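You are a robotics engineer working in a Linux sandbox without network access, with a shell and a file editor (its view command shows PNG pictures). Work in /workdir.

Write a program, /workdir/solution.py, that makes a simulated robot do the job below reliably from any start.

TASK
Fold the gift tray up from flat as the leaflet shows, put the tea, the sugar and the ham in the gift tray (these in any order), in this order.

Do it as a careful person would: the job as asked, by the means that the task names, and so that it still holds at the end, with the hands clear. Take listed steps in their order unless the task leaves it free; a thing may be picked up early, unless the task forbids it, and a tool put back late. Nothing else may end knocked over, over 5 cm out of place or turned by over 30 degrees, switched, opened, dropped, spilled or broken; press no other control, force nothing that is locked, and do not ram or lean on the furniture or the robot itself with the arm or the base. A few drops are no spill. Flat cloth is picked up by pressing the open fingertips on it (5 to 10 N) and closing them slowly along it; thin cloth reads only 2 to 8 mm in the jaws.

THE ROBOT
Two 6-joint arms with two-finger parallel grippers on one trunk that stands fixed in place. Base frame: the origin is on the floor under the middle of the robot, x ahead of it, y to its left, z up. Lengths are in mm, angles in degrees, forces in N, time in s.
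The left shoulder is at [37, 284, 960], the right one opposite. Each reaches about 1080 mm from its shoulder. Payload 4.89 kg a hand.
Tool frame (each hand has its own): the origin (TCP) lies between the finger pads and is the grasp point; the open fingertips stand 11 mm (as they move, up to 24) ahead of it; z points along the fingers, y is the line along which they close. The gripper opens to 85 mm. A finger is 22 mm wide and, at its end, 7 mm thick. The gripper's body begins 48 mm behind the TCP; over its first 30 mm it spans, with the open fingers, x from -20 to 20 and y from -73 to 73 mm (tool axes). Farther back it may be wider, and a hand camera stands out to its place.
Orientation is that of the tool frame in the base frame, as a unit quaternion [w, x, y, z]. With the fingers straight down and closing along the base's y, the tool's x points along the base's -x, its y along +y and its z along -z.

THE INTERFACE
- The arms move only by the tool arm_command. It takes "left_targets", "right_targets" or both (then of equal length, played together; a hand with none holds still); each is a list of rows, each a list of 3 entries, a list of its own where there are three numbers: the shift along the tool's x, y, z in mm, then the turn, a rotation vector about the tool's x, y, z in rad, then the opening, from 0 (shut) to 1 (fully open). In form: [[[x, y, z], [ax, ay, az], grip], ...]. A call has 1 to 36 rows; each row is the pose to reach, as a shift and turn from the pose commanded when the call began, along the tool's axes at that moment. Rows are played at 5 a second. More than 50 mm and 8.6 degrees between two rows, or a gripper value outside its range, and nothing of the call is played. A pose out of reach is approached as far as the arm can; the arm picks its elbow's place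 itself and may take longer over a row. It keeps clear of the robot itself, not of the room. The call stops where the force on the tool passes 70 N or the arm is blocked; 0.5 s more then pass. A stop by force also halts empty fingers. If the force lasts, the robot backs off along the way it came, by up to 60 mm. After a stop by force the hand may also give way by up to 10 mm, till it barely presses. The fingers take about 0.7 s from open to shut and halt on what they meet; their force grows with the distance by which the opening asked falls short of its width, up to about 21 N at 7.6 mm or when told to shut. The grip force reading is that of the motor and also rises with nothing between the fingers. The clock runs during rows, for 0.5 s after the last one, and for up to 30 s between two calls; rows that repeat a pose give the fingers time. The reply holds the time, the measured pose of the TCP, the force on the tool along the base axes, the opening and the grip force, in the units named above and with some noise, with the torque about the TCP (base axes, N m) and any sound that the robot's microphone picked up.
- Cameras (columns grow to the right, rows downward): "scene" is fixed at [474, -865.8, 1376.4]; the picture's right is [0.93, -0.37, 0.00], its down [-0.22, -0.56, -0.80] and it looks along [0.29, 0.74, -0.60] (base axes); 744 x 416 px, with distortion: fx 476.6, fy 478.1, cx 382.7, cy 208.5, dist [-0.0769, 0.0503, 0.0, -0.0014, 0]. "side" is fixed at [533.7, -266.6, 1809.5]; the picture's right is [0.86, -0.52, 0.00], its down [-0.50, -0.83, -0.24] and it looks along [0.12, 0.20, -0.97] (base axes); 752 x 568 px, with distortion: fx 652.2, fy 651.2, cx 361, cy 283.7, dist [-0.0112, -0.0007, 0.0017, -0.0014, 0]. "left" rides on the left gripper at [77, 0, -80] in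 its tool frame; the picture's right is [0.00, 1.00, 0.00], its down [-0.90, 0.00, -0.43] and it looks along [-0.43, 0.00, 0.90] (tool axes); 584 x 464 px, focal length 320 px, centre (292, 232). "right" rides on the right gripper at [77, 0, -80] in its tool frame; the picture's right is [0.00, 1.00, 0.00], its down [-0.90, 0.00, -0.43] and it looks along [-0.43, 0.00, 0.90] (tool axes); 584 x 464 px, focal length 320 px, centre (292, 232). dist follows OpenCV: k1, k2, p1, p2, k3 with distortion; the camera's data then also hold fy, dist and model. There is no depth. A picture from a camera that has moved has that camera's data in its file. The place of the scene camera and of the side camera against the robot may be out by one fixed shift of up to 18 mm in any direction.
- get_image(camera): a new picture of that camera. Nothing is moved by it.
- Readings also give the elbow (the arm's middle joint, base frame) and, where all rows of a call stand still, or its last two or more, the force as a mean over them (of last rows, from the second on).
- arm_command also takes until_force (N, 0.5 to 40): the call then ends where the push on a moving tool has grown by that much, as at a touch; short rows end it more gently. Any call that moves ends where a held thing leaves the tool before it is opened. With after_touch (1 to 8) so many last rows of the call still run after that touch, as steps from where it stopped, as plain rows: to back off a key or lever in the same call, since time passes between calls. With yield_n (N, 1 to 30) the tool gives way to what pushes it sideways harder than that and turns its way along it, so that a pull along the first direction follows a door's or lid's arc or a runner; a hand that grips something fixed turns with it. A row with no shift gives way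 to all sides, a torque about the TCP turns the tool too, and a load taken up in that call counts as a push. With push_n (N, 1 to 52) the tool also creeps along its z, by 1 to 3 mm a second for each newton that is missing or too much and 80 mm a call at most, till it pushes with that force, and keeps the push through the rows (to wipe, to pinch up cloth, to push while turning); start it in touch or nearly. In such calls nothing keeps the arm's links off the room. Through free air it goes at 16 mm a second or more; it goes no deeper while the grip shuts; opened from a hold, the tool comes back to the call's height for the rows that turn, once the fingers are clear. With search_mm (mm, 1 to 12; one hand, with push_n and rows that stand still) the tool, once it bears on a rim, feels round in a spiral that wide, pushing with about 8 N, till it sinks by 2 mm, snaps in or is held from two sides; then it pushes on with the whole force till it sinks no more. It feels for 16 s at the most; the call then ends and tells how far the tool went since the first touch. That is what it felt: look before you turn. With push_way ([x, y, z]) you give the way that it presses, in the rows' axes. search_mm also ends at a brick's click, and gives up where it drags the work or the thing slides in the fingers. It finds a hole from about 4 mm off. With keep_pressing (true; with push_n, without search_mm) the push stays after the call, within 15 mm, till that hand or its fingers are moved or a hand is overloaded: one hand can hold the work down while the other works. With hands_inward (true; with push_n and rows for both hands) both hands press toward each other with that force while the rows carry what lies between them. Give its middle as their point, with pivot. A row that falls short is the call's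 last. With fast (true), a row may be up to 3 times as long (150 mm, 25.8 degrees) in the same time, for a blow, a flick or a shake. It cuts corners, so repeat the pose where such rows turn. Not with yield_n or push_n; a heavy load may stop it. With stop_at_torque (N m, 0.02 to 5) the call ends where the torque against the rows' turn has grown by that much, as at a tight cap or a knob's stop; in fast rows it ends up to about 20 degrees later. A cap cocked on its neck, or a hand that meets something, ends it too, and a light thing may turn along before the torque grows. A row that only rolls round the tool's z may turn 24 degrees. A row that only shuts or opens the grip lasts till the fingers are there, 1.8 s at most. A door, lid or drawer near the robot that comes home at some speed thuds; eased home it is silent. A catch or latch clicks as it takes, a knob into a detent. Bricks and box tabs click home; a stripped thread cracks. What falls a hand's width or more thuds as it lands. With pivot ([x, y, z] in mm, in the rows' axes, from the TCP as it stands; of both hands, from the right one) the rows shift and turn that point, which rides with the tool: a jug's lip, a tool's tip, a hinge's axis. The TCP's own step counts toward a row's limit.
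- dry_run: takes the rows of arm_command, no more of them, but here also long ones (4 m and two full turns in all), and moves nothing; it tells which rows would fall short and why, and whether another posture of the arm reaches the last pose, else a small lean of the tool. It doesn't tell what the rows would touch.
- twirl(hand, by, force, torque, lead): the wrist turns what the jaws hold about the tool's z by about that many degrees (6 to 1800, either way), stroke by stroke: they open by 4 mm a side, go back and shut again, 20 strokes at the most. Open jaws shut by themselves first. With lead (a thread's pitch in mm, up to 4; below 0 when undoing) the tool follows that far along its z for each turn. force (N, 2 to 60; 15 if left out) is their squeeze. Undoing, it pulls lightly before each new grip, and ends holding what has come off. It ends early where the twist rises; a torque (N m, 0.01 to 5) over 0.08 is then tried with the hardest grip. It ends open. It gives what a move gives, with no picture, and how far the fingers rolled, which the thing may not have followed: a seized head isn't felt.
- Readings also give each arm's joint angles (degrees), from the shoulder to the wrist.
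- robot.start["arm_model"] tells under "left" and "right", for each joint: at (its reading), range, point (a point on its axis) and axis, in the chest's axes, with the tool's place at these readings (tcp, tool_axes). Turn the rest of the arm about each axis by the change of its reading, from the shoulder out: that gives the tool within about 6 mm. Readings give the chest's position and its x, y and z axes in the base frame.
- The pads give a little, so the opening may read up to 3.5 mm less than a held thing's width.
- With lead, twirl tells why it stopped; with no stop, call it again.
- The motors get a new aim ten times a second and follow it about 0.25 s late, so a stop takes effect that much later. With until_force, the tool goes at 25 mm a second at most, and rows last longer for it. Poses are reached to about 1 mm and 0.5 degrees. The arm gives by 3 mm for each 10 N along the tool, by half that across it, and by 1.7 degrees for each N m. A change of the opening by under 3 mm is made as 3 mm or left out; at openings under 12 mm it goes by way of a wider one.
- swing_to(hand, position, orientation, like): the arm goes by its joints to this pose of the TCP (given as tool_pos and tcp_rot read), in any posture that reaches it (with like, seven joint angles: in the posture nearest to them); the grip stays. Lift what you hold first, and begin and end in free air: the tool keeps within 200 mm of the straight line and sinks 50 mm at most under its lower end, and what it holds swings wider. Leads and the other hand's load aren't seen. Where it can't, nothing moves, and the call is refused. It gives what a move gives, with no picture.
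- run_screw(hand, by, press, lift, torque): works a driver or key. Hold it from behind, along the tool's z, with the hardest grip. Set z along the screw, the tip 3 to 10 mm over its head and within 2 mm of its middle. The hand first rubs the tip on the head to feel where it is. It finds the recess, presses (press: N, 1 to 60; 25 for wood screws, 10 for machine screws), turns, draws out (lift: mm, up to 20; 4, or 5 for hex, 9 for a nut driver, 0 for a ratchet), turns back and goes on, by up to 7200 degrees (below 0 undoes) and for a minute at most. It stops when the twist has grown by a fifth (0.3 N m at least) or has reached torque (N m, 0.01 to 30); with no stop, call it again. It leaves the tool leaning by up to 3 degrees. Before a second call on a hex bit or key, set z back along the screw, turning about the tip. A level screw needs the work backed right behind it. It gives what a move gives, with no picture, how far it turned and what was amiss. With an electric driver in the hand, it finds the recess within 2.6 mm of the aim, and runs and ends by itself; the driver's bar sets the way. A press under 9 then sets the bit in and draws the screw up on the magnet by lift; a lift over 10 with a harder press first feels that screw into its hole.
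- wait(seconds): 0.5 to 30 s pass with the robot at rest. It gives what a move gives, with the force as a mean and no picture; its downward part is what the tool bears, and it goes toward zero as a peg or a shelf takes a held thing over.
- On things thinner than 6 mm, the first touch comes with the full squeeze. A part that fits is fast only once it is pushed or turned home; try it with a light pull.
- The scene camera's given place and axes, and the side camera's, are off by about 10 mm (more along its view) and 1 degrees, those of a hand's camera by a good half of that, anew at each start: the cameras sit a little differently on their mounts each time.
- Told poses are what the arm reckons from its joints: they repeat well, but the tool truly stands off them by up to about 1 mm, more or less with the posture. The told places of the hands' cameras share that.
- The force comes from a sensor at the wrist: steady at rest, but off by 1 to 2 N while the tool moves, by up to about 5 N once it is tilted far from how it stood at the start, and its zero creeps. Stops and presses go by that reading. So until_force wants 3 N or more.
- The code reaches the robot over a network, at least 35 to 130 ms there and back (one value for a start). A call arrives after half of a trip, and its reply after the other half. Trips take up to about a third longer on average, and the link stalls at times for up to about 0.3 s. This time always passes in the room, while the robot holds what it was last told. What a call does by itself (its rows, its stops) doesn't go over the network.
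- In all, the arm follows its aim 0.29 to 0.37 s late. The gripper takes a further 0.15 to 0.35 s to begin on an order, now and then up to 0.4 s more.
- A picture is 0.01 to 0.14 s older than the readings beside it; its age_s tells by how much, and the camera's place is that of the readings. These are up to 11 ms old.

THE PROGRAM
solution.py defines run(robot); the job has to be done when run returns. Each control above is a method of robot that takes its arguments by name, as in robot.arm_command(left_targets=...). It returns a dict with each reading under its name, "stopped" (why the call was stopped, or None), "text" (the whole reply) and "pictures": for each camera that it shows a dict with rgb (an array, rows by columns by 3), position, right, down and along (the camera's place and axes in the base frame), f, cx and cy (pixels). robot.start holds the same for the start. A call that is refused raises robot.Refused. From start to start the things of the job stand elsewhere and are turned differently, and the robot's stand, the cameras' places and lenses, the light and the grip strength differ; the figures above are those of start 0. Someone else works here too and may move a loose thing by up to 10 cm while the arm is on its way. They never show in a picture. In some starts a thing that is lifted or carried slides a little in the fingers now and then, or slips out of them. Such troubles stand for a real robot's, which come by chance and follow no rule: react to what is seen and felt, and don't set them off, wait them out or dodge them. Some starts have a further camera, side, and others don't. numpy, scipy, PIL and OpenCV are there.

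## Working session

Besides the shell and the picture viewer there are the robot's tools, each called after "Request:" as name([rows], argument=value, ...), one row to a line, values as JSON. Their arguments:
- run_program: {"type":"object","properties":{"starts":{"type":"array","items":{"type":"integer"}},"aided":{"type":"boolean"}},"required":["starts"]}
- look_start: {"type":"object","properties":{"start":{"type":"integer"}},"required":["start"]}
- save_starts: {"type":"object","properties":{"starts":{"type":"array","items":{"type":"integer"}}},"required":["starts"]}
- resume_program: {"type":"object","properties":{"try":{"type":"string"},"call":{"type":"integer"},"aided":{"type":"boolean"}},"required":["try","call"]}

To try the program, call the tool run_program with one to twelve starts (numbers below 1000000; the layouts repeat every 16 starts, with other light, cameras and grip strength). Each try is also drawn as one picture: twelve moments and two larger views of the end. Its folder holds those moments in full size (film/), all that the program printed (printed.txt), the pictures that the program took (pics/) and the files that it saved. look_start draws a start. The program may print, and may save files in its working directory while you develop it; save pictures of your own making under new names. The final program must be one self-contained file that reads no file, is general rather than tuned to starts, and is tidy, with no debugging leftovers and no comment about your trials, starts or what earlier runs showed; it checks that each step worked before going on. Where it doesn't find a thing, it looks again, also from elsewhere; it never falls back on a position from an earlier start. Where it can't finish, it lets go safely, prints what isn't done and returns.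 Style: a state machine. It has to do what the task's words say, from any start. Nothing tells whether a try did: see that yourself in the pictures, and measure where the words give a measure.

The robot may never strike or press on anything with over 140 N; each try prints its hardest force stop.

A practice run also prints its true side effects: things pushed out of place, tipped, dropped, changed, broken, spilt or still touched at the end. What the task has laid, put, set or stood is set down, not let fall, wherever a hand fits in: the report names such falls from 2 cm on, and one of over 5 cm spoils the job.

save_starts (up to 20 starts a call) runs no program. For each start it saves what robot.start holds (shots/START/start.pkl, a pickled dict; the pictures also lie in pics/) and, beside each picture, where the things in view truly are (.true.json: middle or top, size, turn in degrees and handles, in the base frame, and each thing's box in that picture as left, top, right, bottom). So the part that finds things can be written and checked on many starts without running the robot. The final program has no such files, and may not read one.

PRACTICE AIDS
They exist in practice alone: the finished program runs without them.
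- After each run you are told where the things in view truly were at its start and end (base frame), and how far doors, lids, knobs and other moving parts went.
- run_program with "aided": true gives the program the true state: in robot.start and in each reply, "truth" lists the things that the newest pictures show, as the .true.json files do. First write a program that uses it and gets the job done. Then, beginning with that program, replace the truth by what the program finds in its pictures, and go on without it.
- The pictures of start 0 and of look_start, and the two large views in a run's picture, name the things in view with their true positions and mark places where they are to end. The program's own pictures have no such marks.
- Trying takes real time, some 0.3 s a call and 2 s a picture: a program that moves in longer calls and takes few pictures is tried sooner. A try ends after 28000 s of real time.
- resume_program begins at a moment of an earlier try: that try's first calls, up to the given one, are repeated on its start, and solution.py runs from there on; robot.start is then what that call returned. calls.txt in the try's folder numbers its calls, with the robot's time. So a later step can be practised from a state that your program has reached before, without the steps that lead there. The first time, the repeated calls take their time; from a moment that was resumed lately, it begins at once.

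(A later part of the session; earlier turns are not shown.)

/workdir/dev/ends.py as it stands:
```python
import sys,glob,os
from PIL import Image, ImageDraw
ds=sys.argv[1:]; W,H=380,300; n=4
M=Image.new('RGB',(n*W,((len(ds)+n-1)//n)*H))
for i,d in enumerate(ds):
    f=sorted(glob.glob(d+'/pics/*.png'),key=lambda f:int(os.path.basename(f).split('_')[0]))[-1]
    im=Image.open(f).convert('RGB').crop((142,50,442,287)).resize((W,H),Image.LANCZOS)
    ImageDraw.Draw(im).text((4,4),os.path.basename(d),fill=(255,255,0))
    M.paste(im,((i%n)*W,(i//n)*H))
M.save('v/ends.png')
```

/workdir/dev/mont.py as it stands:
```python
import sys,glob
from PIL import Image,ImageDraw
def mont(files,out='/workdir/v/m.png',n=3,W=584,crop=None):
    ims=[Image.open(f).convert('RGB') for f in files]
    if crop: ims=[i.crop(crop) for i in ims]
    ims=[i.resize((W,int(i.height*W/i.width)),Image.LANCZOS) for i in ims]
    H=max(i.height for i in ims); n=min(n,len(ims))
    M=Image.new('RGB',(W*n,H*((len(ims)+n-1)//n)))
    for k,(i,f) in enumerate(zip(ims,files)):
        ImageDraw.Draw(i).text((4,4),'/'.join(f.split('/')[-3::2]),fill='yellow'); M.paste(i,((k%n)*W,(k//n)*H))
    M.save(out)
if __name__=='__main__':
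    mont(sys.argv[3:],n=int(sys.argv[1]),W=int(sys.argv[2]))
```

View /workdir/v/ends.png

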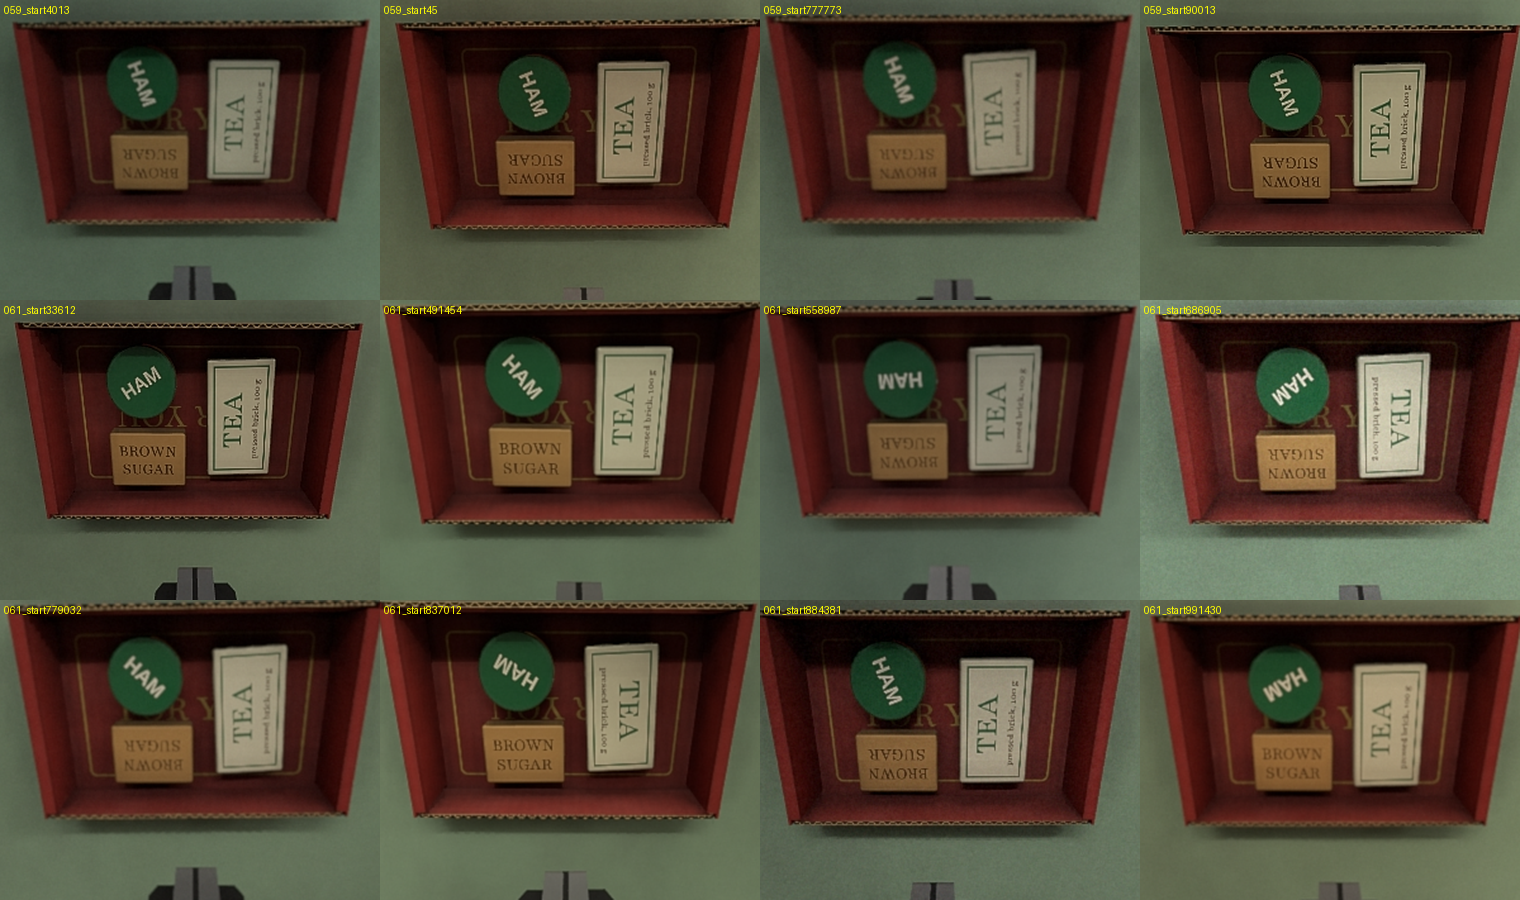

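View /workdir/v/m.png

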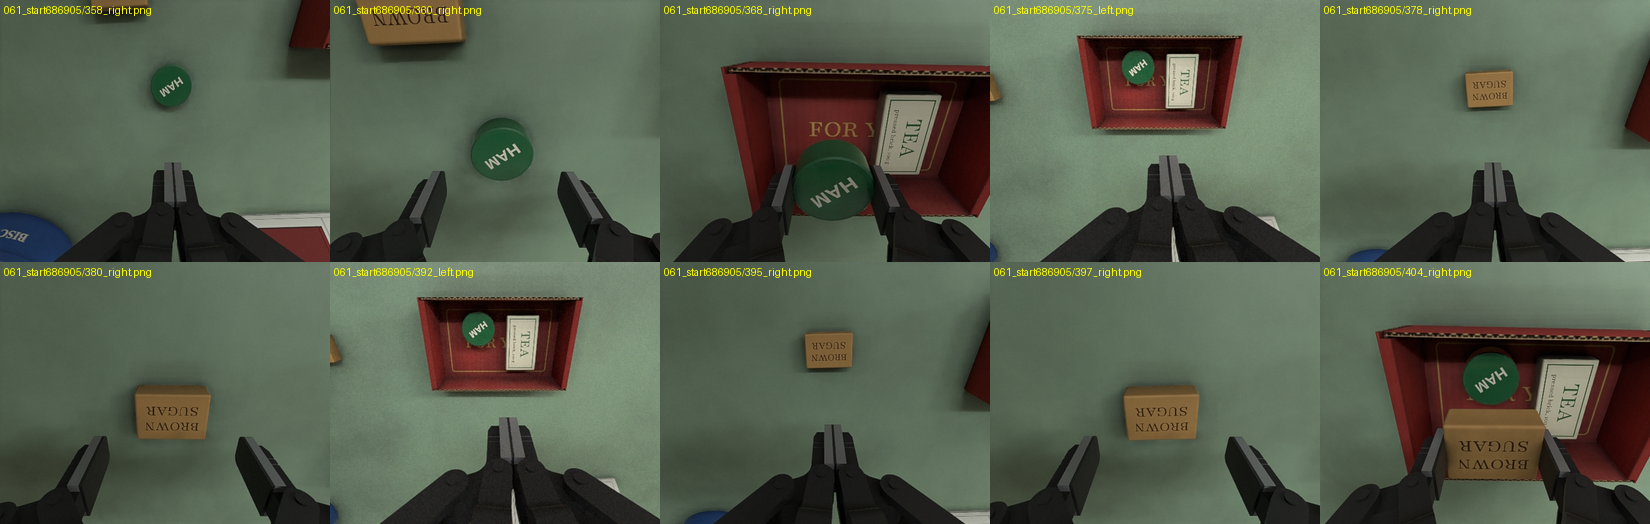

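Request:
run_program(starts=[379139,816863,727189,271041,781010,656352,970330,885591])

```text
start 379139: the program ran to its end; ended at 747 s after 342 calls; force stops 0; side effects: none; picture: runs/062_start379139/film.png
truly, at the start (base frame, mm): gift tray middle [566.0, 41.0, 741.0], turned 59.0 degrees; tea middle [522.0, 345.0, 750.0], turned 43.0 degrees; gift tray inside top [563.0, 43.0, 743.0], turned 59.0 degrees; sugar middle [721.0, -347.0, 750.0], turned -138.0 degrees; ham middle [604.0, -303.0, 751.0], turned -123.0 degrees; gift tray left front ear middle [575.0, -123.0, 741.0], turned to 0.0 degrees (shut 90.0, open 0.0); gift tray right back ear middle [557.0, 204.0, 741.0], turned to 0.0 degrees (shut 90.0, open 0.0); gift tray right wall top middle [653.0, 183.0, 741.0], turned to 0.0 degrees (shut 90.0, open 0.0); gift tray right outer wall middle [637.0, 157.0, 741.0], turned to 0.0 degrees (shut 90.0, open 0.0); gift tray right inner wall middle [669.0, 209.0, 741.0], turned to 0.0 degrees (shut 90.0, open 0.0); gift tray left inner wall middle [464.0, -128.0, 741.0], turned to 0.0 degrees (shut 90.0, open 0.0); gift tray left wall top middle [479.0, -102.0, 741.0], turned to 0.0 degrees (shut 90.0, open 0.0); gift tray front wall middle [647.0, -8.0, 741.0], turned to 0.0 degrees (shut 90.0, open 0.0); gift tray left outer wall middle [495.0, -76.0, 741.0], turned to 0.0 degrees (shut 90.0, open 0.0); gift tray back wall middle [486.0, 90.0, 741.0], turned to 0.0 degrees (shut 90.0, open 0.0); gift tray right front ear middle [716.0, 107.0, 741.0], turned to 0.0 degrees (shut 90.0, open 0.0)
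truly, at the end (base frame, mm): gift tray middle [544.0, -1.0, 741.0], turned -91.0 degrees; tea middle [543.0, 37.0, 753.0], turned 0.0 degrees; gift tray inside top [548.0, -1.0, 743.0], turned -91.0 degrees; sugar middle [576.0, -36.0, 753.0], turned -91.0 degrees; ham middle [515.0, -37.0, 754.0], turned -124.0 degrees; gift tray left wall top middle [545.0, 104.0, 796.0], turned to 94.5 degrees (shut 90.0, open 0.0); gift tray right wall top middle [543.0, -106.0, 796.0], turned to 94.8 degrees (shut 90.0, open 0.0); gift tray left front ear middle [508.0, 105.0, 768.0], turned to 89.6 degrees (shut 90.0, open 0.0); gift tray left outer wall middle [545.0, 108.0, 769.0], turned to 89.5 degrees (shut 90.0, open 0.0); gift tray right outer wall middle [543.0, -110.0, 769.0], turned to 89.5 degrees (shut 90.0, open 0.0); gift tray right front ear middle [506.0, -106.0, 768.0], turned to 89.6 degrees (shut 90.0, open 0.0); gift tray left inner wall middle [545.0, 100.0, 769.0], turned to 84.7 degrees (shut 90.0, open 0.0); gift tray right inner wall middle [543.0, -102.0, 769.0], turned to 84.5 degrees (shut 90.0, open 0.0); gift tray right back ear middle [580.0, -107.0, 768.0], turned to 89.6 degrees (shut 90.0, open 0.0); gift tray left back ear middle [582.0, 104.0, 768.0], turned to 89.6 degrees (shut 90.0, open 0.0); gift tray front wall middle [477.0, 0.0, 769.0], turned to 90.0 degrees (shut 90.0, open 0.0)
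truly, parts that move: gift tray left front ear turns from 90 (shut) to 0 (open) degrees: 0 at the start, -57.5 to 154.9 on the way, 89.6 at the end; gift tray right back ear turns from 90 (shut) to 0 (open) degrees: 0 at the start, -57.5 to 152.5 on the way, 89.6 at the end; gift tray right wall top turns from 90 (shut) to 0 (open) degrees: 0 at the start, 0 to 98.6 on the way, 94.8 at the end; gift tray right outer wall turns from 90 (shut) to 0 (open) degrees: 0 at the start, 0 to 90.5 on the way, 89.5 at the end; gift tray right inner wall turns from 90 (shut) to 0 (open) degrees: 0 at the start, 0 to 99.8 on the way, 84.5 at the end; gift tray left inner wall turns from 90 (shut) to 0 (open) degrees: 0 at the start, 0 to 99.3 on the way, 84.7 at the end; gift tray left wall top turns from 90 (shut) to 0 (open) degrees: 0 at the start, 0 to 98.6 on the way, 94.5 at the end; gift tray front wall turns from 90 (shut) to 0 (open) degrees: 0 at the start, 0 to 154.4 on the way, 90 at the end
The gift tray is folded, and the tea, the sugar and the ham are in it.

start 816863: the program ran to its end; ended at 754 s after 341 calls; force stops 0; side effects: none; picture: runs/062_start816863/film.png
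truly, at the start (base frame, mm): gift tray middle [560.0, -103.0, 741.0], turned -137.0 degrees; tea middle [766.0, 209.0, 750.0], turned -70.0 degrees; gift tray inside top [563.0, -106.0, 743.0], turned -137.0 degrees; sugar middle [613.0, -319.0, 750.0], turned -26.0 degrees; ham middle [639.0, -418.0, 751.0], turned -82.0 degrees; gift tray left front ear middle [595.0, 57.0, 741.0], turned to 0.0 degrees (shut 90.0, open 0.0); gift tray front wall middle [496.0, -35.0, 741.0], turned to 0.0 degrees (shut 90.0, open 0.0); gift tray left outer wall middle [659.0, -10.0, 741.0], turned to 0.0 degrees (shut 90.0, open 0.0); gift tray left wall top middle [682.0, 11.0, 741.0], turned to 0.0 degrees (shut 90.0, open 0.0); gift tray left inner wall middle [704.0, 32.0, 741.0], turned to 0.0 degrees (shut 90.0, open 0.0); gift tray right back ear middle [526.0, -263.0, 741.0], turned to 0.0 degrees (shut 90.0, open 0.0); gift tray left back ear middle [722.0, -79.0, 741.0], turned to 0.0 degrees (shut 90.0, open 0.0); gift tray right front ear middle [399.0, -128.0, 741.0], turned to 0.0 degrees (shut 90.0, open 0.0); gift tray back wall middle [625.0, -172.0, 741.0], turned to 0.0 degrees (shut 90.0, open 0.0); gift tray right inner wall middle [417.0, -238.0, 741.0], turned to 0.0 degrees (shut 90.0, open 0.0); gift tray right wall top middle [439.0, -218.0, 741.0], turned to 0.0 degrees (shut 90.0, open 0.0)
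truly, at the end (base frame, mm): gift tray middle [546.0, 1.0, 741.0], turned 90.0 degrees; tea middle [547.0, 39.0, 753.0], turned 0.0 degrees; gift tray inside top [542.0, 1.0, 743.0], turned 90.0 degrees; sugar middle [578.0, -34.0, 753.0], turned -90.0 degrees; ham middle [520.0, -35.0, 754.0], turned -37.0 degrees; gift tray right wall top middle [546.0, 106.0, 796.0], turned to 94.5 degrees (shut 90.0, open 0.0); gift tray left wall top middle [545.0, -104.0, 796.0], turned to 94.5 degrees (shut 90.0, open 0.0); gift tray right back ear middle [509.0, 106.0, 768.0], turned to 89.6 degrees (shut 90.0, open 0.0); gift tray right outer wall middle [546.0, 109.0, 769.0], turned to 89.5 degrees (shut 90.0, open 0.0); gift tray left outer wall middle [545.0, -108.0, 769.0], turned to 89.5 degrees (shut 90.0, open 0.0); gift tray left back ear middle [508.0, -104.0, 768.0], turned to 89.6 degrees (shut 90.0, open 0.0); gift tray right inner wall middle [546.0, 102.0, 769.0], turned to 84.7 degrees (shut 90.0, open 0.0); gift tray left inner wall middle [545.0, -101.0, 769.0], turned to 84.7 degrees (shut 90.0, open 0.0); gift tray left front ear middle [582.0, -104.0, 768.0], turned to 89.6 degrees (shut 90.0, open 0.0); gift tray right front ear middle [583.0, 106.0, 768.0], turned to 89.6 degrees (shut 90.0, open 0.0); gift tray back wall middle [479.0, 1.0, 769.0], turned to 89.6 degrees (shut 90.0, open 0.0)
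truly, parts that move: gift tray left front ear turns from 90 (shut) to 0 (open) degrees: 0 at the start, -55.2 to 152.3 on the way, 89.6 at the end; gift tray front wall turns from 90 (shut) to 0 (open) degrees: 0 at the start, 0 to 153.7 on the way, 89.6 at the end; gift tray left outer wall turns from 90 (shut) to 0 (open) degrees: 0 at the start, 0 to 90.5 on the way, 89.5 at the end; gift tray left wall top turns from 90 (shut) to 0 (open) degrees: 0 at the start, 0 to 98.6 on the way, 94.5 at the end; gift tray left inner wall turns from 90 (shut) to 0 (open) degrees: 0 at the start, 0 to 99.1 on the way, 84.7 at the end; gift tray right back ear turns from 90 (shut) to 0 (open) degrees: 0 at the start, -54.8 to 155.1 on the way, 89.6 at the end; gift tray left back ear turns from 90 (shut) to 0 (open) degrees: 0 at the start, -54.8 to 151.4 on the way, 89.6 at the end; gift tray right front ear turns from 90 (shut) to 0 (open) degrees: 0 at the start, -55.2 to 151 on the way, 89.6 at the end
The gift tray is folded, and the tea, the sugar and the ham are in it.

start 727189: the program ran to its end; ended at 757 s after 347 calls; force stops 0; side effects: none; picture: runs/062_start727189/film.png
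truly, at the start (base frame, mm): gift tray middle [719.0, 100.0, 741.0], turned -104.0 degrees; tea middle [864.0, 385.0, 750.0], turned 95.0 degrees; gift tray inside top [723.0, 99.0, 743.0], turned -104.0 degrees; sugar middle [573.0, -391.0, 750.0], turned 70.0 degrees; ham middle [711.0, -272.0, 751.0], turned 90.0 degrees; gift tray left front ear middle [662.0, 253.0, 741.0], turned to 0.0 degrees (shut 90.0, open 0.0); gift tray left wall top middle [760.0, 262.0, 741.0], turned to 0.0 degrees (shut 90.0, open 0.0); gift tray left inner wall middle [767.0, 291.0, 741.0], turned to 0.0 degrees (shut 90.0, open 0.0); gift tray left outer wall middle [752.0, 232.0, 741.0], turned to 0.0 degrees (shut 90.0, open 0.0); gift tray front wall middle [628.0, 122.0, 741.0], turned to 0.0 degrees (shut 90.0, open 0.0); gift tray left back ear middle [842.0, 208.0, 741.0], turned to 0.0 degrees (shut 90.0, open 0.0); gift tray back wall middle [811.0, 77.0, 741.0], turned to 0.0 degrees (shut 90.0, open 0.0); gift tray right inner wall middle [672.0, -92.0, 741.0], turned to 0.0 degrees (shut 90.0, open 0.0); gift tray right front ear middle [597.0, -9.0, 741.0], turned to 0.0 degrees (shut 90.0, open 0.0); gift tray right wall top middle [679.0, -62.0, 741.0], turned to 0.0 degrees (shut 90.0, open 0.0); gift tray right outer wall middle [686.0, -32.0, 741.0], turned to 0.0 degrees (shut 90.0, open 0.0)
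truly, at the end (base frame, mm): gift tray middle [595.0, 0.0, 741.0], turned 90.0 degrees; tea middle [593.0, 38.0, 753.0], turned -180.0 degrees; gift tray inside top [591.0, 0.0, 743.0], turned 90.0 degrees; sugar middle [625.0, -34.0, 753.0], turned 90.0 degrees; ham middle [568.0, -34.0, 754.0], turned 90.0 degrees; gift tray right wall top middle [595.0, 105.0, 796.0], turned to 94.4 degrees (shut 90.0, open 0.0); gift tray left wall top middle [595.0, -105.0, 796.0], turned to 94.2 degrees (shut 90.0, open 0.0); gift tray right back ear middle [558.0, 105.0, 768.0], turned to 89.6 degrees (shut 90.0, open 0.0); gift tray left back ear middle [558.0, -105.0, 768.0], turned to 89.6 degrees (shut 90.0, open 0.0); gift tray right outer wall middle [595.0, 109.0, 769.0], turned to 89.5 degrees (shut 90.0, open 0.0); gift tray left outer wall middle [595.0, -108.0, 769.0], turned to 89.5 degrees (shut 90.0, open 0.0); gift tray right inner wall middle [595.0, 102.0, 769.0], turned to 84.8 degrees (shut 90.0, open 0.0); gift tray left inner wall middle [595.0, -101.0, 769.0], turned to 85.0 degrees (shut 90.0, open 0.0); gift tray right front ear middle [632.0, 105.0, 768.0], turned to 89.6 degrees (shut 90.0, open 0.0); gift tray left front ear middle [632.0, -105.0, 768.0], turned to 89.6 degrees (shut 90.0, open 0.0); gift tray back wall middle [528.0, 0.0, 769.0], turned to 90.0 degrees (shut 90.0, open 0.0)
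truly, parts that move: gift tray left front ear turns from 90 (shut) to 0 (open) degrees: 0 at the start, -58.5 to 151.9 on the way, 89.6 at the end; gift tray left wall top turns from 90 (shut) to 0 (open) degrees: 0 at the start, 0 to 99.1 on the way, 94.2 at the end; gift tray left inner wall turns from 90 (shut) to 0 (open) degrees: 0 at the start, 0 to 101.4 on the way, 85 at the end; gift tray left outer wall turns from 90 (shut) to 0 (open) degrees: 0 at the start, 0 to 90.5 on the way, 89.5 at the end; gift tray front wall turns from 90 (shut) to 0 (open) degrees: 0 at the start, 0 to 154.7 on the way, 90.2 at the end; gift tray left back ear turns from 90 (shut) to 0 (open) degrees: 0 at the start, -53.2 to 153 on the way, 89.6 at the end; gift tray back wall turns from 90 (shut) to 0 (open) degrees: 0 at the start, 0 to 153.1 on the way, 90 at the end; gift tray right inner wall turns from 90 (shut) to 0 (open) degrees: 0 at the start, 0 to 99 on the way, 84.8 at the end
The gift tray is folded, and the tea, the sugar and the ham are in it.

start 271041: the program ran to its end; ended at 760 s after 365 calls; force stops 0; side effects: none; picture: runs/062_start271041/film.png
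truly, at the start (base frame, mm): gift tray middle [600.0, -140.0, 741.0], turned 174.0 degrees; tea middle [597.0, 267.0, 750.0], turned 23.0 degrees; gift tray inside top [599.0, -144.0, 743.0], turned 174.0 degrees; sugar middle [819.0, -352.0, 750.0], turned 125.0 degrees; ham middle [733.0, -377.0, 751.0], turned 123.0 degrees; gift tray back wall middle [590.0, -234.0, 741.0], turned to 0.0 degrees (shut 90.0, open 0.0); gift tray left back ear middle [724.0, -247.0, 741.0], turned to 0.0 degrees (shut 90.0, open 0.0); gift tray front wall middle [610.0, -47.0, 741.0], turned to 0.0 degrees (shut 90.0, open 0.0); gift tray left front ear middle [743.0, -63.0, 741.0], turned to 0.0 degrees (shut 90.0, open 0.0); gift tray right back ear middle [456.0, -218.0, 741.0], turned to 0.0 degrees (shut 90.0, open 0.0); gift tray right front ear middle [476.0, -34.0, 741.0], turned to 0.0 degrees (shut 90.0, open 0.0); gift tray left outer wall middle [735.0, -155.0, 741.0], turned to 0.0 degrees (shut 90.0, open 0.0); gift tray left wall top middle [766.0, -158.0, 741.0], turned to 0.0 degrees (shut 90.0, open 0.0); gift tray left inner wall middle [796.0, -161.0, 741.0], turned to 0.0 degrees (shut 90.0, open 0.0); gift tray right outer wall middle [464.0, -126.0, 741.0], turned to -0.0 degrees (shut 90.0, open 0.0); gift tray right wall top middle [434.0, -123.0, 741.0], turned to -0.0 degrees (shut 90.0, open 0.0)
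truly, at the end (base frame, mm): gift tray middle [595.0, -40.0, 741.0], turned -90.0 degrees; tea middle [595.0, -1.0, 753.0], turned 0.0 degrees; gift tray inside top [599.0, -40.0, 743.0], turned -90.0 degrees; sugar middle [626.0, -73.0, 753.0], turned 90.0 degrees; ham middle [567.0, -77.0, 754.0], turned 110.0 degrees; gift tray right wall top middle [595.0, -145.0, 796.0], turned to 93.4 degrees (shut 90.0, open 0.0); gift tray left wall top middle [595.0, 65.0, 796.0], turned to 94.3 degrees (shut 90.0, open 0.0); gift tray right front ear middle [558.0, -145.0, 768.0], turned to 89.6 degrees (shut 90.0, open 0.0); gift tray left front ear middle [558.0, 65.0, 768.0], turned to 89.6 degrees (shut 90.0, open 0.0); gift tray right outer wall middle [595.0, -149.0, 769.0], turned to 89.5 degrees (shut 90.0, open 0.0); gift tray left outer wall middle [595.0, 68.0, 769.0], turned to 89.5 degrees (shut 90.0, open 0.0); gift tray right inner wall middle [595.0, -142.0, 769.0], turned to 85.8 degrees (shut 90.0, open 0.0); gift tray left inner wall middle [595.0, 61.0, 769.0], turned to 85.0 degrees (shut 90.0, open 0.0); gift tray right back ear middle [632.0, -145.0, 768.0], turned to 89.6 degrees (shut 90.0, open 0.0); gift tray left back ear middle [632.0, 65.0, 768.0], turned to 89.6 degrees (shut 90.0, open 0.0); gift tray front wall middle [528.0, -40.0, 769.0], turned to 89.6 degrees (shut 90.0, open 0.0)
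truly, parts that move: gift tray back wall turns from 90 (shut) to 0 (open) degrees: 0 at the start, 0 to 154.7 on the way, 89.4 at the end; gift tray left back ear turns from 90 (shut) to 0 (open) degrees: 0 at the start, -58.6 to 147.6 on the way, 89.6 at the end; gift tray front wall turns from 90 (shut) to 0 (open) degrees: 0 at the start, 0 to 156.5 on the way, 89.6 at the end; gift tray left front ear turns from 90 (shut) to 0 (open) degrees: 0 at the start, -64.3 to 158.6 on the way, 89.6 at the end; gift tray right back ear turns from 90 (shut) to 0 (open) degrees: 0 at the start, -58.6 to 153.8 on the way, 89.6 at the end; gift tray right front ear turns from 90 (shut) to 0 (open) degrees: 0 at the start, -64.3 to 153.1 on the way, 89.6 at the end; gift tray left outer wall turns from 90 (shut) to 0 (open) degrees: 0 at the start, 0 to 90.5 on the way, 89.5 at the end; gift tray left wall top turns from 90 (shut) to 0 (open) degrees: 0 at the start, 0 to 98.7 on the way, 94.3 at the end
Setback at the step 'pack': the ham isn't held
The gift tray is folded, and the tea, the sugar and the ham are in it.

start 781010: the program ran to its end; ended at 738 s after 344 calls; force stops 0; side effects: none; picture: runs/062_start781010/film.png
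truly, at the start (base frame, mm): gift tray middle [803.0, -60.0, 741.0], turned 113.0 degrees; tea middle [760.0, 326.0, 750.0], turned 170.0 degrees; gift tray inside top [799.0, -62.0, 743.0], turned 113.0 degrees; sugar middle [685.0, -358.0, 750.0], turned -177.0 degrees; ham middle [913.0, -384.0, 751.0], turned 45.0 degrees; gift tray left back ear middle [770.0, -220.0, 741.0], turned to 0.0 degrees (shut 90.0, open 0.0); gift tray right back ear middle [665.0, 28.0, 741.0], turned to 0.0 degrees (shut 90.0, open 0.0); gift tray left inner wall middle [880.0, -242.0, 741.0], turned to 0.0 degrees (shut 90.0, open 0.0); gift tray left wall top middle [868.0, -214.0, 741.0], turned to 0.0 degrees (shut 90.0, open 0.0); gift tray left outer wall middle [856.0, -185.0, 741.0], turned to 0.0 degrees (shut 90.0, open 0.0); gift tray right inner wall middle [726.0, 121.0, 741.0], turned to 0.0 degrees (shut 90.0, open 0.0); gift tray right wall top middle [738.0, 94.0, 741.0], turned to 0.0 degrees (shut 90.0, open 0.0); gift tray back wall middle [716.0, -97.0, 741.0], turned to 0.0 degrees (shut 90.0, open 0.0); gift tray right outer wall middle [750.0, 65.0, 741.0], turned to 0.0 degrees (shut 90.0, open 0.0); gift tray right front ear middle [836.0, 100.0, 741.0], turned to 0.0 degrees (shut 90.0, open 0.0); gift tray left front ear middle [941.0, -148.0, 741.0], turned to 0.0 degrees (shut 90.0, open 0.0)
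truly, at the end (base frame, mm): gift tray middle [695.0, 1.0, 741.0], turned -90.0 degrees; tea middle [696.0, 40.0, 753.0], turned -180.0 degrees; gift tray inside top [699.0, 1.0, 743.0], turned -90.0 degrees; sugar middle [724.0, -33.0, 753.0], turned -90.0 degrees; ham middle [666.0, -34.0, 754.0], turned 45.0 degrees; gift tray right wall top middle [695.0, -104.0, 796.0], turned to 94.2 degrees (shut 90.0, open 0.0); gift tray right front ear middle [658.0, -104.0, 768.0], turned to 89.6 degrees (shut 90.0, open 0.0); gift tray left wall top middle [695.0, 106.0, 796.0], turned to 94.4 degrees (shut 90.0, open 0.0); gift tray left front ear middle [658.0, 106.0, 768.0], turned to 89.6 degrees (shut 90.0, open 0.0); gift tray right outer wall middle [695.0, -108.0, 769.0], turned to 89.5 degrees (shut 90.0, open 0.0); gift tray left outer wall middle [695.0, 109.0, 769.0], turned to 89.5 degrees (shut 90.0, open 0.0); gift tray right inner wall middle [695.0, -101.0, 769.0], turned to 85.1 degrees (shut 90.0, open 0.0); gift tray left inner wall middle [695.0, 102.0, 769.0], turned to 84.8 degrees (shut 90.0, open 0.0); gift tray right back ear middle [732.0, -104.0, 768.0], turned to 89.6 degrees (shut 90.0, open 0.0); gift tray left back ear middle [732.0, 106.0, 768.0], turned to 89.6 degrees (shut 90.0, open 0.0); gift tray front wall middle [628.0, 1.0, 769.0], turned to 89.4 degrees (shut 90.0, open 0.0)
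truly, parts that move: gift tray left back ear turns from 90 (shut) to 0 (open) degrees: 0 at the start, -49.7 to 149.3 on the way, 89.6 at the end; gift tray right back ear turns from 90 (shut) to 0 (open) degrees: 0 at the start, -49.7 to 150.8 on the way, 89.6 at the end; gift tray left inner wall turns from 90 (shut) to 0 (open) degrees: 0 at the start, 0 to 99.8 on the way, 84.8 at the end; gift tray left wall top turns from 90 (shut) to 0 (open) degrees: 0 at the start, 0 to 98.6 on the way, 94.4 at the end; gift tray left outer wall turns from 90 (shut) to 0 (open) degrees: 0 at the start, 0 to 90.5 on the way, 89.5 at the end; gift tray right inner wall turns from 90 (shut) to 0 (open) degrees: 0 at the start, 0 to 99.7 on the way, 85.1 at the end; gift tray right wall top turns from 90 (shut) to 0 (open) degrees: 0 at the start, 0 to 98.7 on the way, 94.2 at the end; gift tray back wall turns from 90 (shut) to 0 (open) degrees: 0 at the start, 0 to 152.1 on the way, 89.8 at the end
The gift tray is folded, and the tea, the sugar and the ham are in it.

start 656352: the program ran to its end; ended at 763 s after 367 calls; force stops 0; side effects: none; picture: runs/062_start656352/film.png
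truly, at the start (base frame, mm): gift tray middle [741.0, -61.0, 741.0], turned -134.0 degrees; tea middle [703.0, 298.0, 750.0], turned -124.0 degrees; gift tray inside top [744.0, -64.0, 743.0], turned -134.0 degrees; sugar middle [787.0, -511.0, 750.0], turned 52.0 degrees; ham middle [892.0, -293.0, 751.0], turned -105.0 degrees; gift tray right back ear middle [714.0, -222.0, 741.0], turned to 0.0 degrees (shut 90.0, open 0.0); gift tray right inner wall middle [604.0, -203.0, 741.0], turned to 0.0 degrees (shut 90.0, open 0.0); gift tray right wall top middle [625.0, -181.0, 741.0], turned to 0.0 degrees (shut 90.0, open 0.0); gift tray right outer wall middle [647.0, -159.0, 741.0], turned to 0.0 degrees (shut 90.0, open 0.0); gift tray front wall middle [674.0, 4.0, 741.0], turned to 0.0 degrees (shut 90.0, open 0.0); gift tray back wall middle [809.0, -127.0, 741.0], turned to 0.0 degrees (shut 90.0, open 0.0); gift tray right front ear middle [581.0, -93.0, 741.0], turned to 0.0 degrees (shut 90.0, open 0.0); gift tray left front ear middle [768.0, 100.0, 741.0], turned to 0.0 degrees (shut 90.0, open 0.0); gift tray left outer wall middle [836.0, 37.0, 741.0], turned to 0.0 degrees (shut 90.0, open 0.0); gift tray left wall top middle [857.0, 59.0, 741.0], turned to 0.0 degrees (shut 90.0, open 0.0); gift tray left inner wall middle [878.0, 81.0, 741.0], turned to 0.0 degrees (shut 90.0, open 0.0)
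truly, at the end (base frame, mm): gift tray middle [692.0, -1.0, 741.0], turned 90.0 degrees; tea middle [692.0, 38.0, 753.0], turned -179.0 degrees; gift tray inside top [688.0, -1.0, 743.0], turned 90.0 degrees; sugar middle [724.0, -34.0, 753.0], turned 91.0 degrees; ham middle [666.0, -36.0, 754.0], turned -104.0 degrees; gift tray left wall top middle [693.0, -106.0, 796.0], turned to 94.5 degrees (shut 90.0, open 0.0); gift tray right wall top middle [692.0, 104.0, 796.0], turned to 94.2 degrees (shut 90.0, open 0.0); gift tray left back ear middle [656.0, -106.0, 768.0], turned to 89.6 degrees (shut 90.0, open 0.0); gift tray right back ear middle [655.0, 104.0, 768.0], turned to 89.6 degrees (shut 90.0, open 0.0); gift tray left outer wall middle [693.0, -109.0, 769.0], turned to 89.5 degrees (shut 90.0, open 0.0); gift tray right outer wall middle [692.0, 108.0, 769.0], turned to 89.5 degrees (shut 90.0, open 0.0); gift tray left inner wall middle [693.0, -102.0, 769.0], turned to 84.8 degrees (shut 90.0, open 0.0); gift tray right inner wall middle [692.0, 101.0, 769.0], turned to 85.1 degrees (shut 90.0, open 0.0); gift tray left front ear middle [730.0, -106.0, 768.0], turned to 89.6 degrees (shut 90.0, open 0.0); gift tray right front ear middle [729.0, 105.0, 768.0], turned to 89.6 degrees (shut 90.0, open 0.0); gift tray back wall middle [626.0, -1.0, 769.0], turned to 89.4 degrees (shut 90.0, open 0.0)
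truly, parts that move: gift tray right back ear turns from 90 (shut) to 0 (open) degrees: 0 at the start, -54.3 to 153.9 on the way, 89.6 at the end; gift tray right inner wall turns from 90 (shut) to 0 (open) degrees: 0 at the start, 0 to 101.5 on the way, 85.1 at the end; gift tray right wall top turns from 90 (shut) to 0 (open) degrees: 0 at the start, 0 to 99.3 on the way, 94.2 at the end; gift tray right outer wall turns from 90 (shut) to 0 (open) degrees: 0 at the start, 0 to 90.5 on the way, 89.5 at the end; gift tray front wall turns from 90 (shut) to 0 (open) degrees: 0 at the start, 0 to 156.5 on the way, 89.6 at the end; gift tray back wall turns from 90 (shut) to 0 (open) degrees: 0 at the start, 0 to 153.5 on the way, 89.4 at the end; gift tray right front ear turns from 90 (shut) to 0 (open) degrees: 0 at the start, -64.4 to 149.5 on the way, 89.6 at the end; gift tray left front ear turns from 90 (shut) to 0 (open) degrees: 0 at the start, -64.4 to 152.7 on the way, 89.6 at the end
The gift tray is folded, and the tea, the sugar and the ham are in it.

start 970330: the program ran to its end; ended at 763 s after 350 calls; force stops 0; side effects: none; picture: runs/062_start970330/film.png
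truly, at the start (base frame, mm): gift tray middle [795.0, -123.0, 741.0], turned -138.0 degrees; tea middle [931.0, 170.0, 750.0], turned 67.0 degrees; gift tray inside top [798.0, -125.0, 743.0], turned -138.0 degrees; sugar middle [576.0, -439.0, 750.0], turned -160.0 degrees; ham middle [767.0, -393.0, 751.0], turned -42.0 degrees; gift tray right inner wall middle [649.0, -255.0, 741.0], turned to 0.0 degrees (shut 90.0, open 0.0); gift tray right wall top middle [671.0, -235.0, 741.0], turned to 0.0 degrees (shut 90.0, open 0.0); gift tray right outer wall middle [694.0, -214.0, 741.0], turned to 0.0 degrees (shut 90.0, open 0.0); gift tray right back ear middle [757.0, -282.0, 741.0], turned to 0.0 degrees (shut 90.0, open 0.0); gift tray right front ear middle [633.0, -144.0, 741.0], turned to 0.0 degrees (shut 90.0, open 0.0); gift tray front wall middle [732.0, -53.0, 741.0], turned to 0.0 degrees (shut 90.0, open 0.0); gift tray left front ear middle [832.0, 37.0, 741.0], turned to 0.0 degrees (shut 90.0, open 0.0); gift tray left outer wall middle [896.0, -31.0, 741.0], turned to 0.0 degrees (shut 90.0, open 0.0)
truly, at the end (base frame, mm): gift tray middle [644.0, 0.0, 741.0], turned 90.0 degrees; tea middle [645.0, 39.0, 753.0], turned 0.0 degrees; gift tray inside top [640.0, 0.0, 743.0], turned 90.0 degrees; sugar middle [678.0, -35.0, 753.0], turned -90.0 degrees; ham middle [618.0, -36.0, 754.0], turned -42.0 degrees; gift tray right wall top middle [643.0, 105.0, 796.0], turned to 94.1 degrees (shut 90.0, open 0.0); gift tray right back ear middle [606.0, 105.0, 768.0], turned to 89.6 degrees (shut 90.0, open 0.0); gift tray left wall top middle [644.0, -105.0, 796.0], turned to 94.6 degrees (shut 90.0, open 0.0); gift tray left back ear middle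 [607.0, -105.0, 768.0], turned to 89.6 degrees (shut 90.0, open 0.0); gift tray right outer wall middle [643.0, 108.0, 769.0], turned to 89.5 degrees (shut 90.0, open 0.0); gift tray left outer wall middle [644.0, -109.0, 769.0], turned to 89.5 degrees (shut 90.0, open 0.0); gift tray right inner wall middle [643.0, 101.0, 769.0], turned to 85.1 degrees (shut 90.0, open 0.0); gift tray left inner wall middle [644.0, -101.0, 769.0], turned to 84.7 degrees (shut 90.0, open 0.0); gift tray right front ear middle [680.0, 105.0, 768.0], turned to 89.6 degrees (shut 90.0, open 0.0); gift tray left front ear middle [681.0, -105.0, 768.0], turned to 89.6 degrees (shut 90.0, open 0.0); gift tray back wall middle [577.0, 0.0, 769.0], turned to 89.4 degrees (shut 90.0, open 0.0)
truly, parts that move: gift tray right inner wall turns from 90 (shut) to 0 (open) degrees: 0 at the start, 0 to 99.6 on the way, 85.1 at the end; gift tray right wall top turns from 90 (shut) to 0 (open) degrees: 0 at the start, 0 to 98.7 on the way, 94.1 at the end; gift tray right outer wall turns from 90 (shut) to 0 (open) degrees: 0 at the start, 0 to 90.5 on the way, 89.5 at the end; gift tray right back ear turns from 90 (shut) to 0 (open) degrees: 0 at the start, -47.5 to 153.9 on the way, 89.6 at the end; gift tray right front ear turns from 90 (shut) to 0 (open) degrees: 0 at the start, -63.1 to 151.6 on the way, 89.6 at the end; gift tray front wall turns from 90 (shut) to 0 (open) degrees: 0 at the start, 0 to 156.1 on the way, 90.3 at the end; gift tray left front ear turns from 90 (shut) to 0 (open) degrees: 0 at the start, -63.1 to 152.7 on the way, 89.6 at the end; gift tray left outer wall turns from 90 (shut) to 0 (open) degrees: 0 at the start, 0 to 90.5 on the way, 89.5 at the end
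The gift tray is folded, and the tea, the sugar and the ham are in it.

start 885591: the program ran to its end; ended at 731 s after 321 calls; force stops 0; side effects: none; picture: runs/062_start885591/film.png
truly, at the start (base frame, mm): gift tray middle [773.0, 26.0, 741.0], turned -101.0 degrees; tea middle [889.0, 367.0, 750.0], turned 179.0 degrees; gift tray inside top [777.0, 25.0, 743.0], turned -101.0 degrees; sugar middle [723.0, -334.0, 750.0], turned 2.0 degrees; ham middle [810.0, -284.0, 751.0], turned -43.0 degrees; gift tray left front ear middle [707.0, 175.0, 741.0], turned to 0.0 degrees (shut 90.0, open 0.0); gift tray front wall middle [680.0, 44.0, 741.0], turned to 0.0 degrees (shut 90.0, open 0.0); gift tray left outer wall middle [798.0, 159.0, 741.0], turned to 0.0 degrees (shut 90.0, open 0.0); gift tray left wall top middle [804.0, 190.0, 741.0], turned to 0.0 degrees (shut 90.0, open 0.0); gift tray left inner wall middle [810.0, 220.0, 741.0], turned to 0.0 degrees (shut 90.0, open 0.0); gift tray right inner wall middle [736.0, -168.0, 741.0], turned to 0.0 degrees (shut 90.0, open 0.0); gift tray right wall top middle [741.0, -138.0, 741.0], turned to 0.0 degrees (shut 90.0, open 0.0); gift tray right front ear middle [656.0, -89.0, 741.0], turned to 0.0 degrees (shut 90.0, open 0.0); gift tray left back ear middle [889.0, 141.0, 741.0], turned to 0.0 degrees (shut 90.0, open 0.0); gift tray right outer wall middle [747.0, -108.0, 741.0], turned to 0.0 degrees (shut 90.0, open 0.0); gift tray back wall middle [865.0, 8.0, 741.0], turned to 0.0 degrees (shut 90.0, open 0.0)
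truly, at the end (base frame, mm): gift tray middle [738.0, 0.0, 741.0], turned 90.0 degrees; tea middle [745.0, 39.0, 753.0], turned 179.0 degrees; gift tray inside top [734.0, 0.0, 743.0], turned 90.0 degrees; sugar middle [770.0, -34.0, 753.0], turned 90.0 degrees; ham middle [714.0, -34.0, 754.0], turned -43.0 degrees; gift tray right wall top middle [739.0, 105.0, 796.0], turned to 93.5 degrees (shut 90.0, open 0.0); gift tray left wall top middle [738.0, -105.0, 796.0], turned to 94.2 degrees (shut 90.0, open 0.0); gift tray right back ear middle [702.0, 106.0, 768.0], turned to 89.6 degrees (shut 90.0, open 0.0); gift tray left back ear middle [701.0, -105.0, 768.0], turned to 89.6 degrees (shut 90.0, open 0.0); gift tray right outer wall middle [739.0, 109.0, 769.0], turned to 89.5 degrees (shut 90.0, open 0.0); gift tray left outer wall middle [738.0, -108.0, 769.0], turned to 89.5 degrees (shut 90.0, open 0.0); gift tray right inner wall middle [739.0, 102.0, 769.0], turned to 85.7 degrees (shut 90.0, open 0.0); gift tray left inner wall middle [738.0, -101.0, 769.0], turned to 85.0 degrees (shut 90.0, open 0.0); gift tray left front ear middle [775.0, -105.0, 768.0], turned to 89.6 degrees (shut 90.0, open 0.0); gift tray right front ear middle [776.0, 105.0, 768.0], turned to 89.6 degrees (shut 90.0, open 0.0); gift tray back wall middle [672.0, 1.0, 769.0], turned to 89.7 degrees (shut 90.0, open 0.0)
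truly, parts that move: gift tray left front ear turns from 90 (shut) to 0 (open) degrees: 0 at the start, -59.4 to 152.5 on the way, 89.6 at the end; gift tray front wall turns from 90 (shut) to 0 (open) degrees: 0 at the start, 0 to 155 on the way, 89.4 at the end; gift tray left outer wall turns from 90 (shut) to 0 (open) degrees: 0 at the start, -0.1 to 90.5 on the way, 89.5 at the end; gift tray left wall top turns from 90 (shut) to 0 (open) degrees: 0 at the start, 0 to 99.5 on the way, 94.2 at the end; gift tray left inner wall turns from 90 (shut) to 0 (open) degrees: 0 at the start, 0 to 103.3 on the way, 85 at the end; gift tray right inner wall turns from 90 (shut) to 0 (open) degrees: 0 at the start, 0 to 109.3 on the way, 85.7 at the end; gift tray right wall top turns from 90 (shut) to 0 (open) degrees: 0 at the start, 0 to 98.9 on the way, 93.5 at the end; gift tray right front ear turns from 90 (shut) to 0 (open) degrees: 0 at the start, -59.4 to 151.4 on the way, 89.6 at the end
The gift tray is folded, and the tea, the sugar and the ham are in it.
```

```bash
cd /workdir; python3 dev/ends.py runs/062_*; python3 dev/mont.py 5 330 $(ls runs/062_start271041/pics/*.png | tail -13 | head -10); cmp solution.py runs/062_start271041/solution.py && echo same; grep -n -i -E "open\(|pickle|truth|debug|TODO|trial|start [0-9]|import " solution.py; grep -n "print(" solution.py; python3 -m pyflakes solution.py 2>&1 | head
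```

```text
same
10:from collections import Counter, namedtuple
12:import cv2
13:import numpy as np
14:from scipy.optimize import least_squares
15:from scipy.spatial.transform import Rotation
717:                print(f"Giving up at the step '{state}'.")
722:                print(f"Setback at the step '{state}': {trouble}")
730:            print("The gift tray is folded, and the tea, the sugar and the ham are in it.")
733:            print("Not done: the gift tray isn't fully folded.")
736:                print(f"Not done: the {name} isn't in the gift tray.")
788:            print(f"The hands couldn't get fully clear: {trouble}")
python3.13: No module named pyflakes
```

View /workdir/v/ends.png

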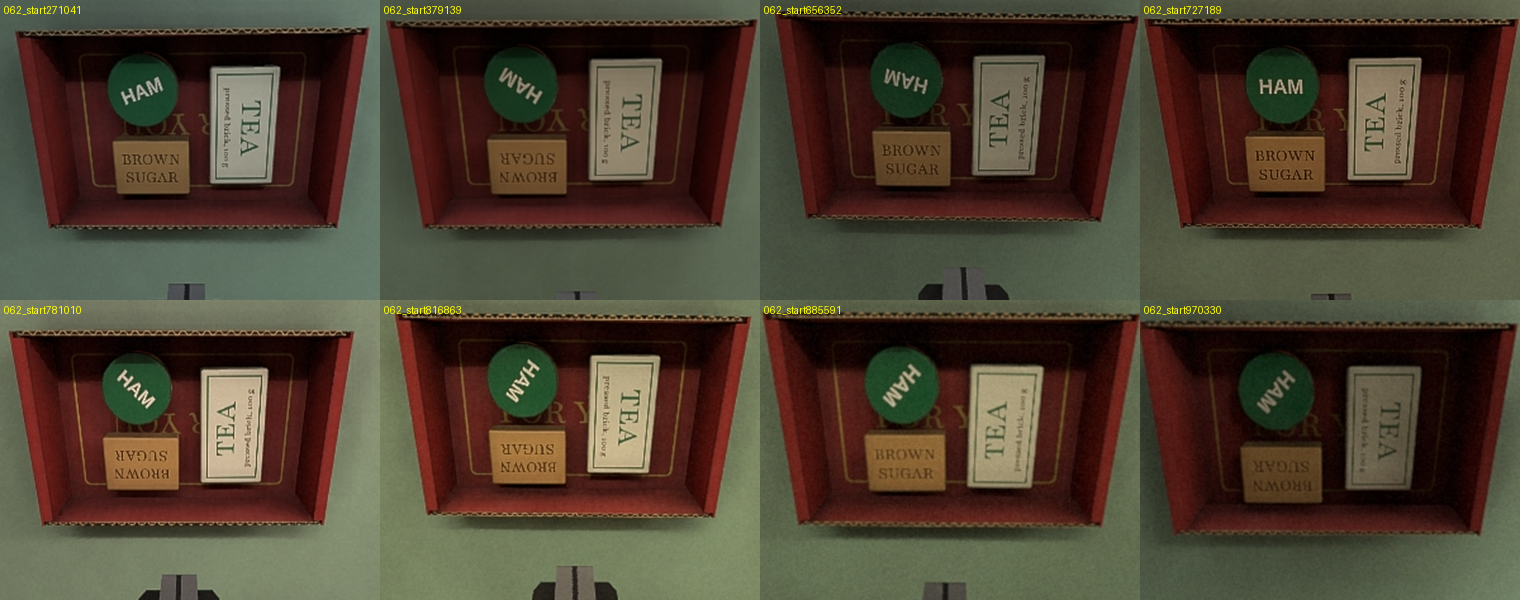

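View /workdir/v/m.png

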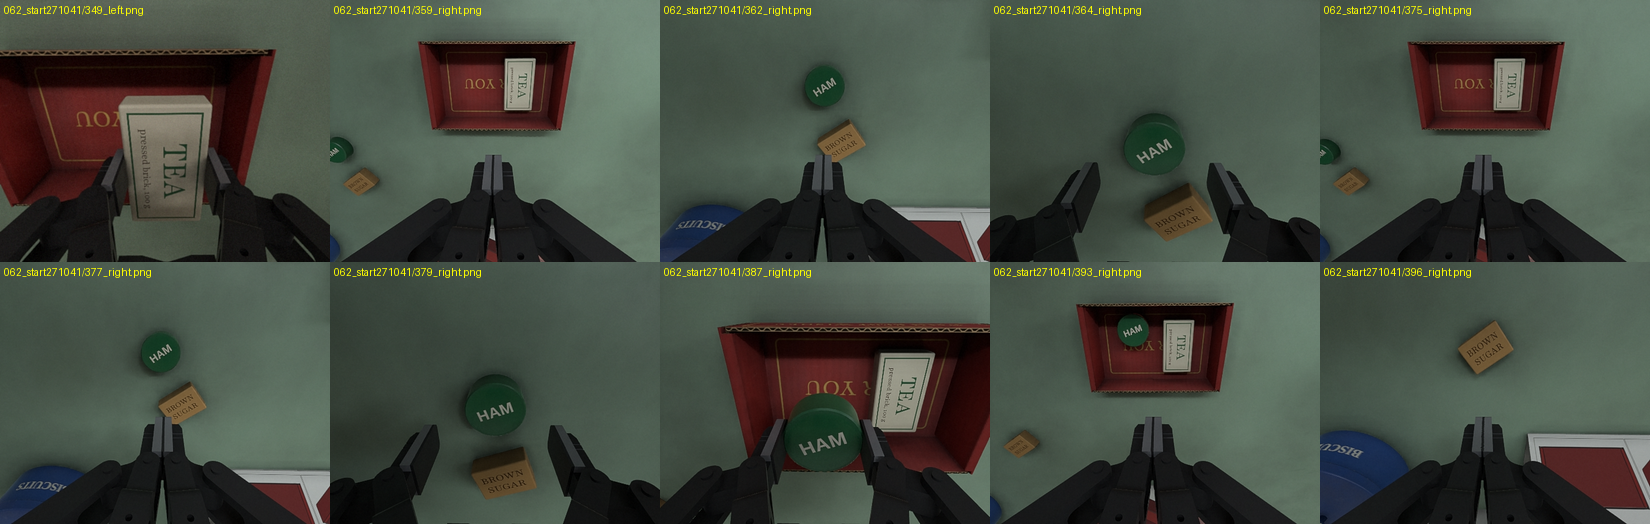

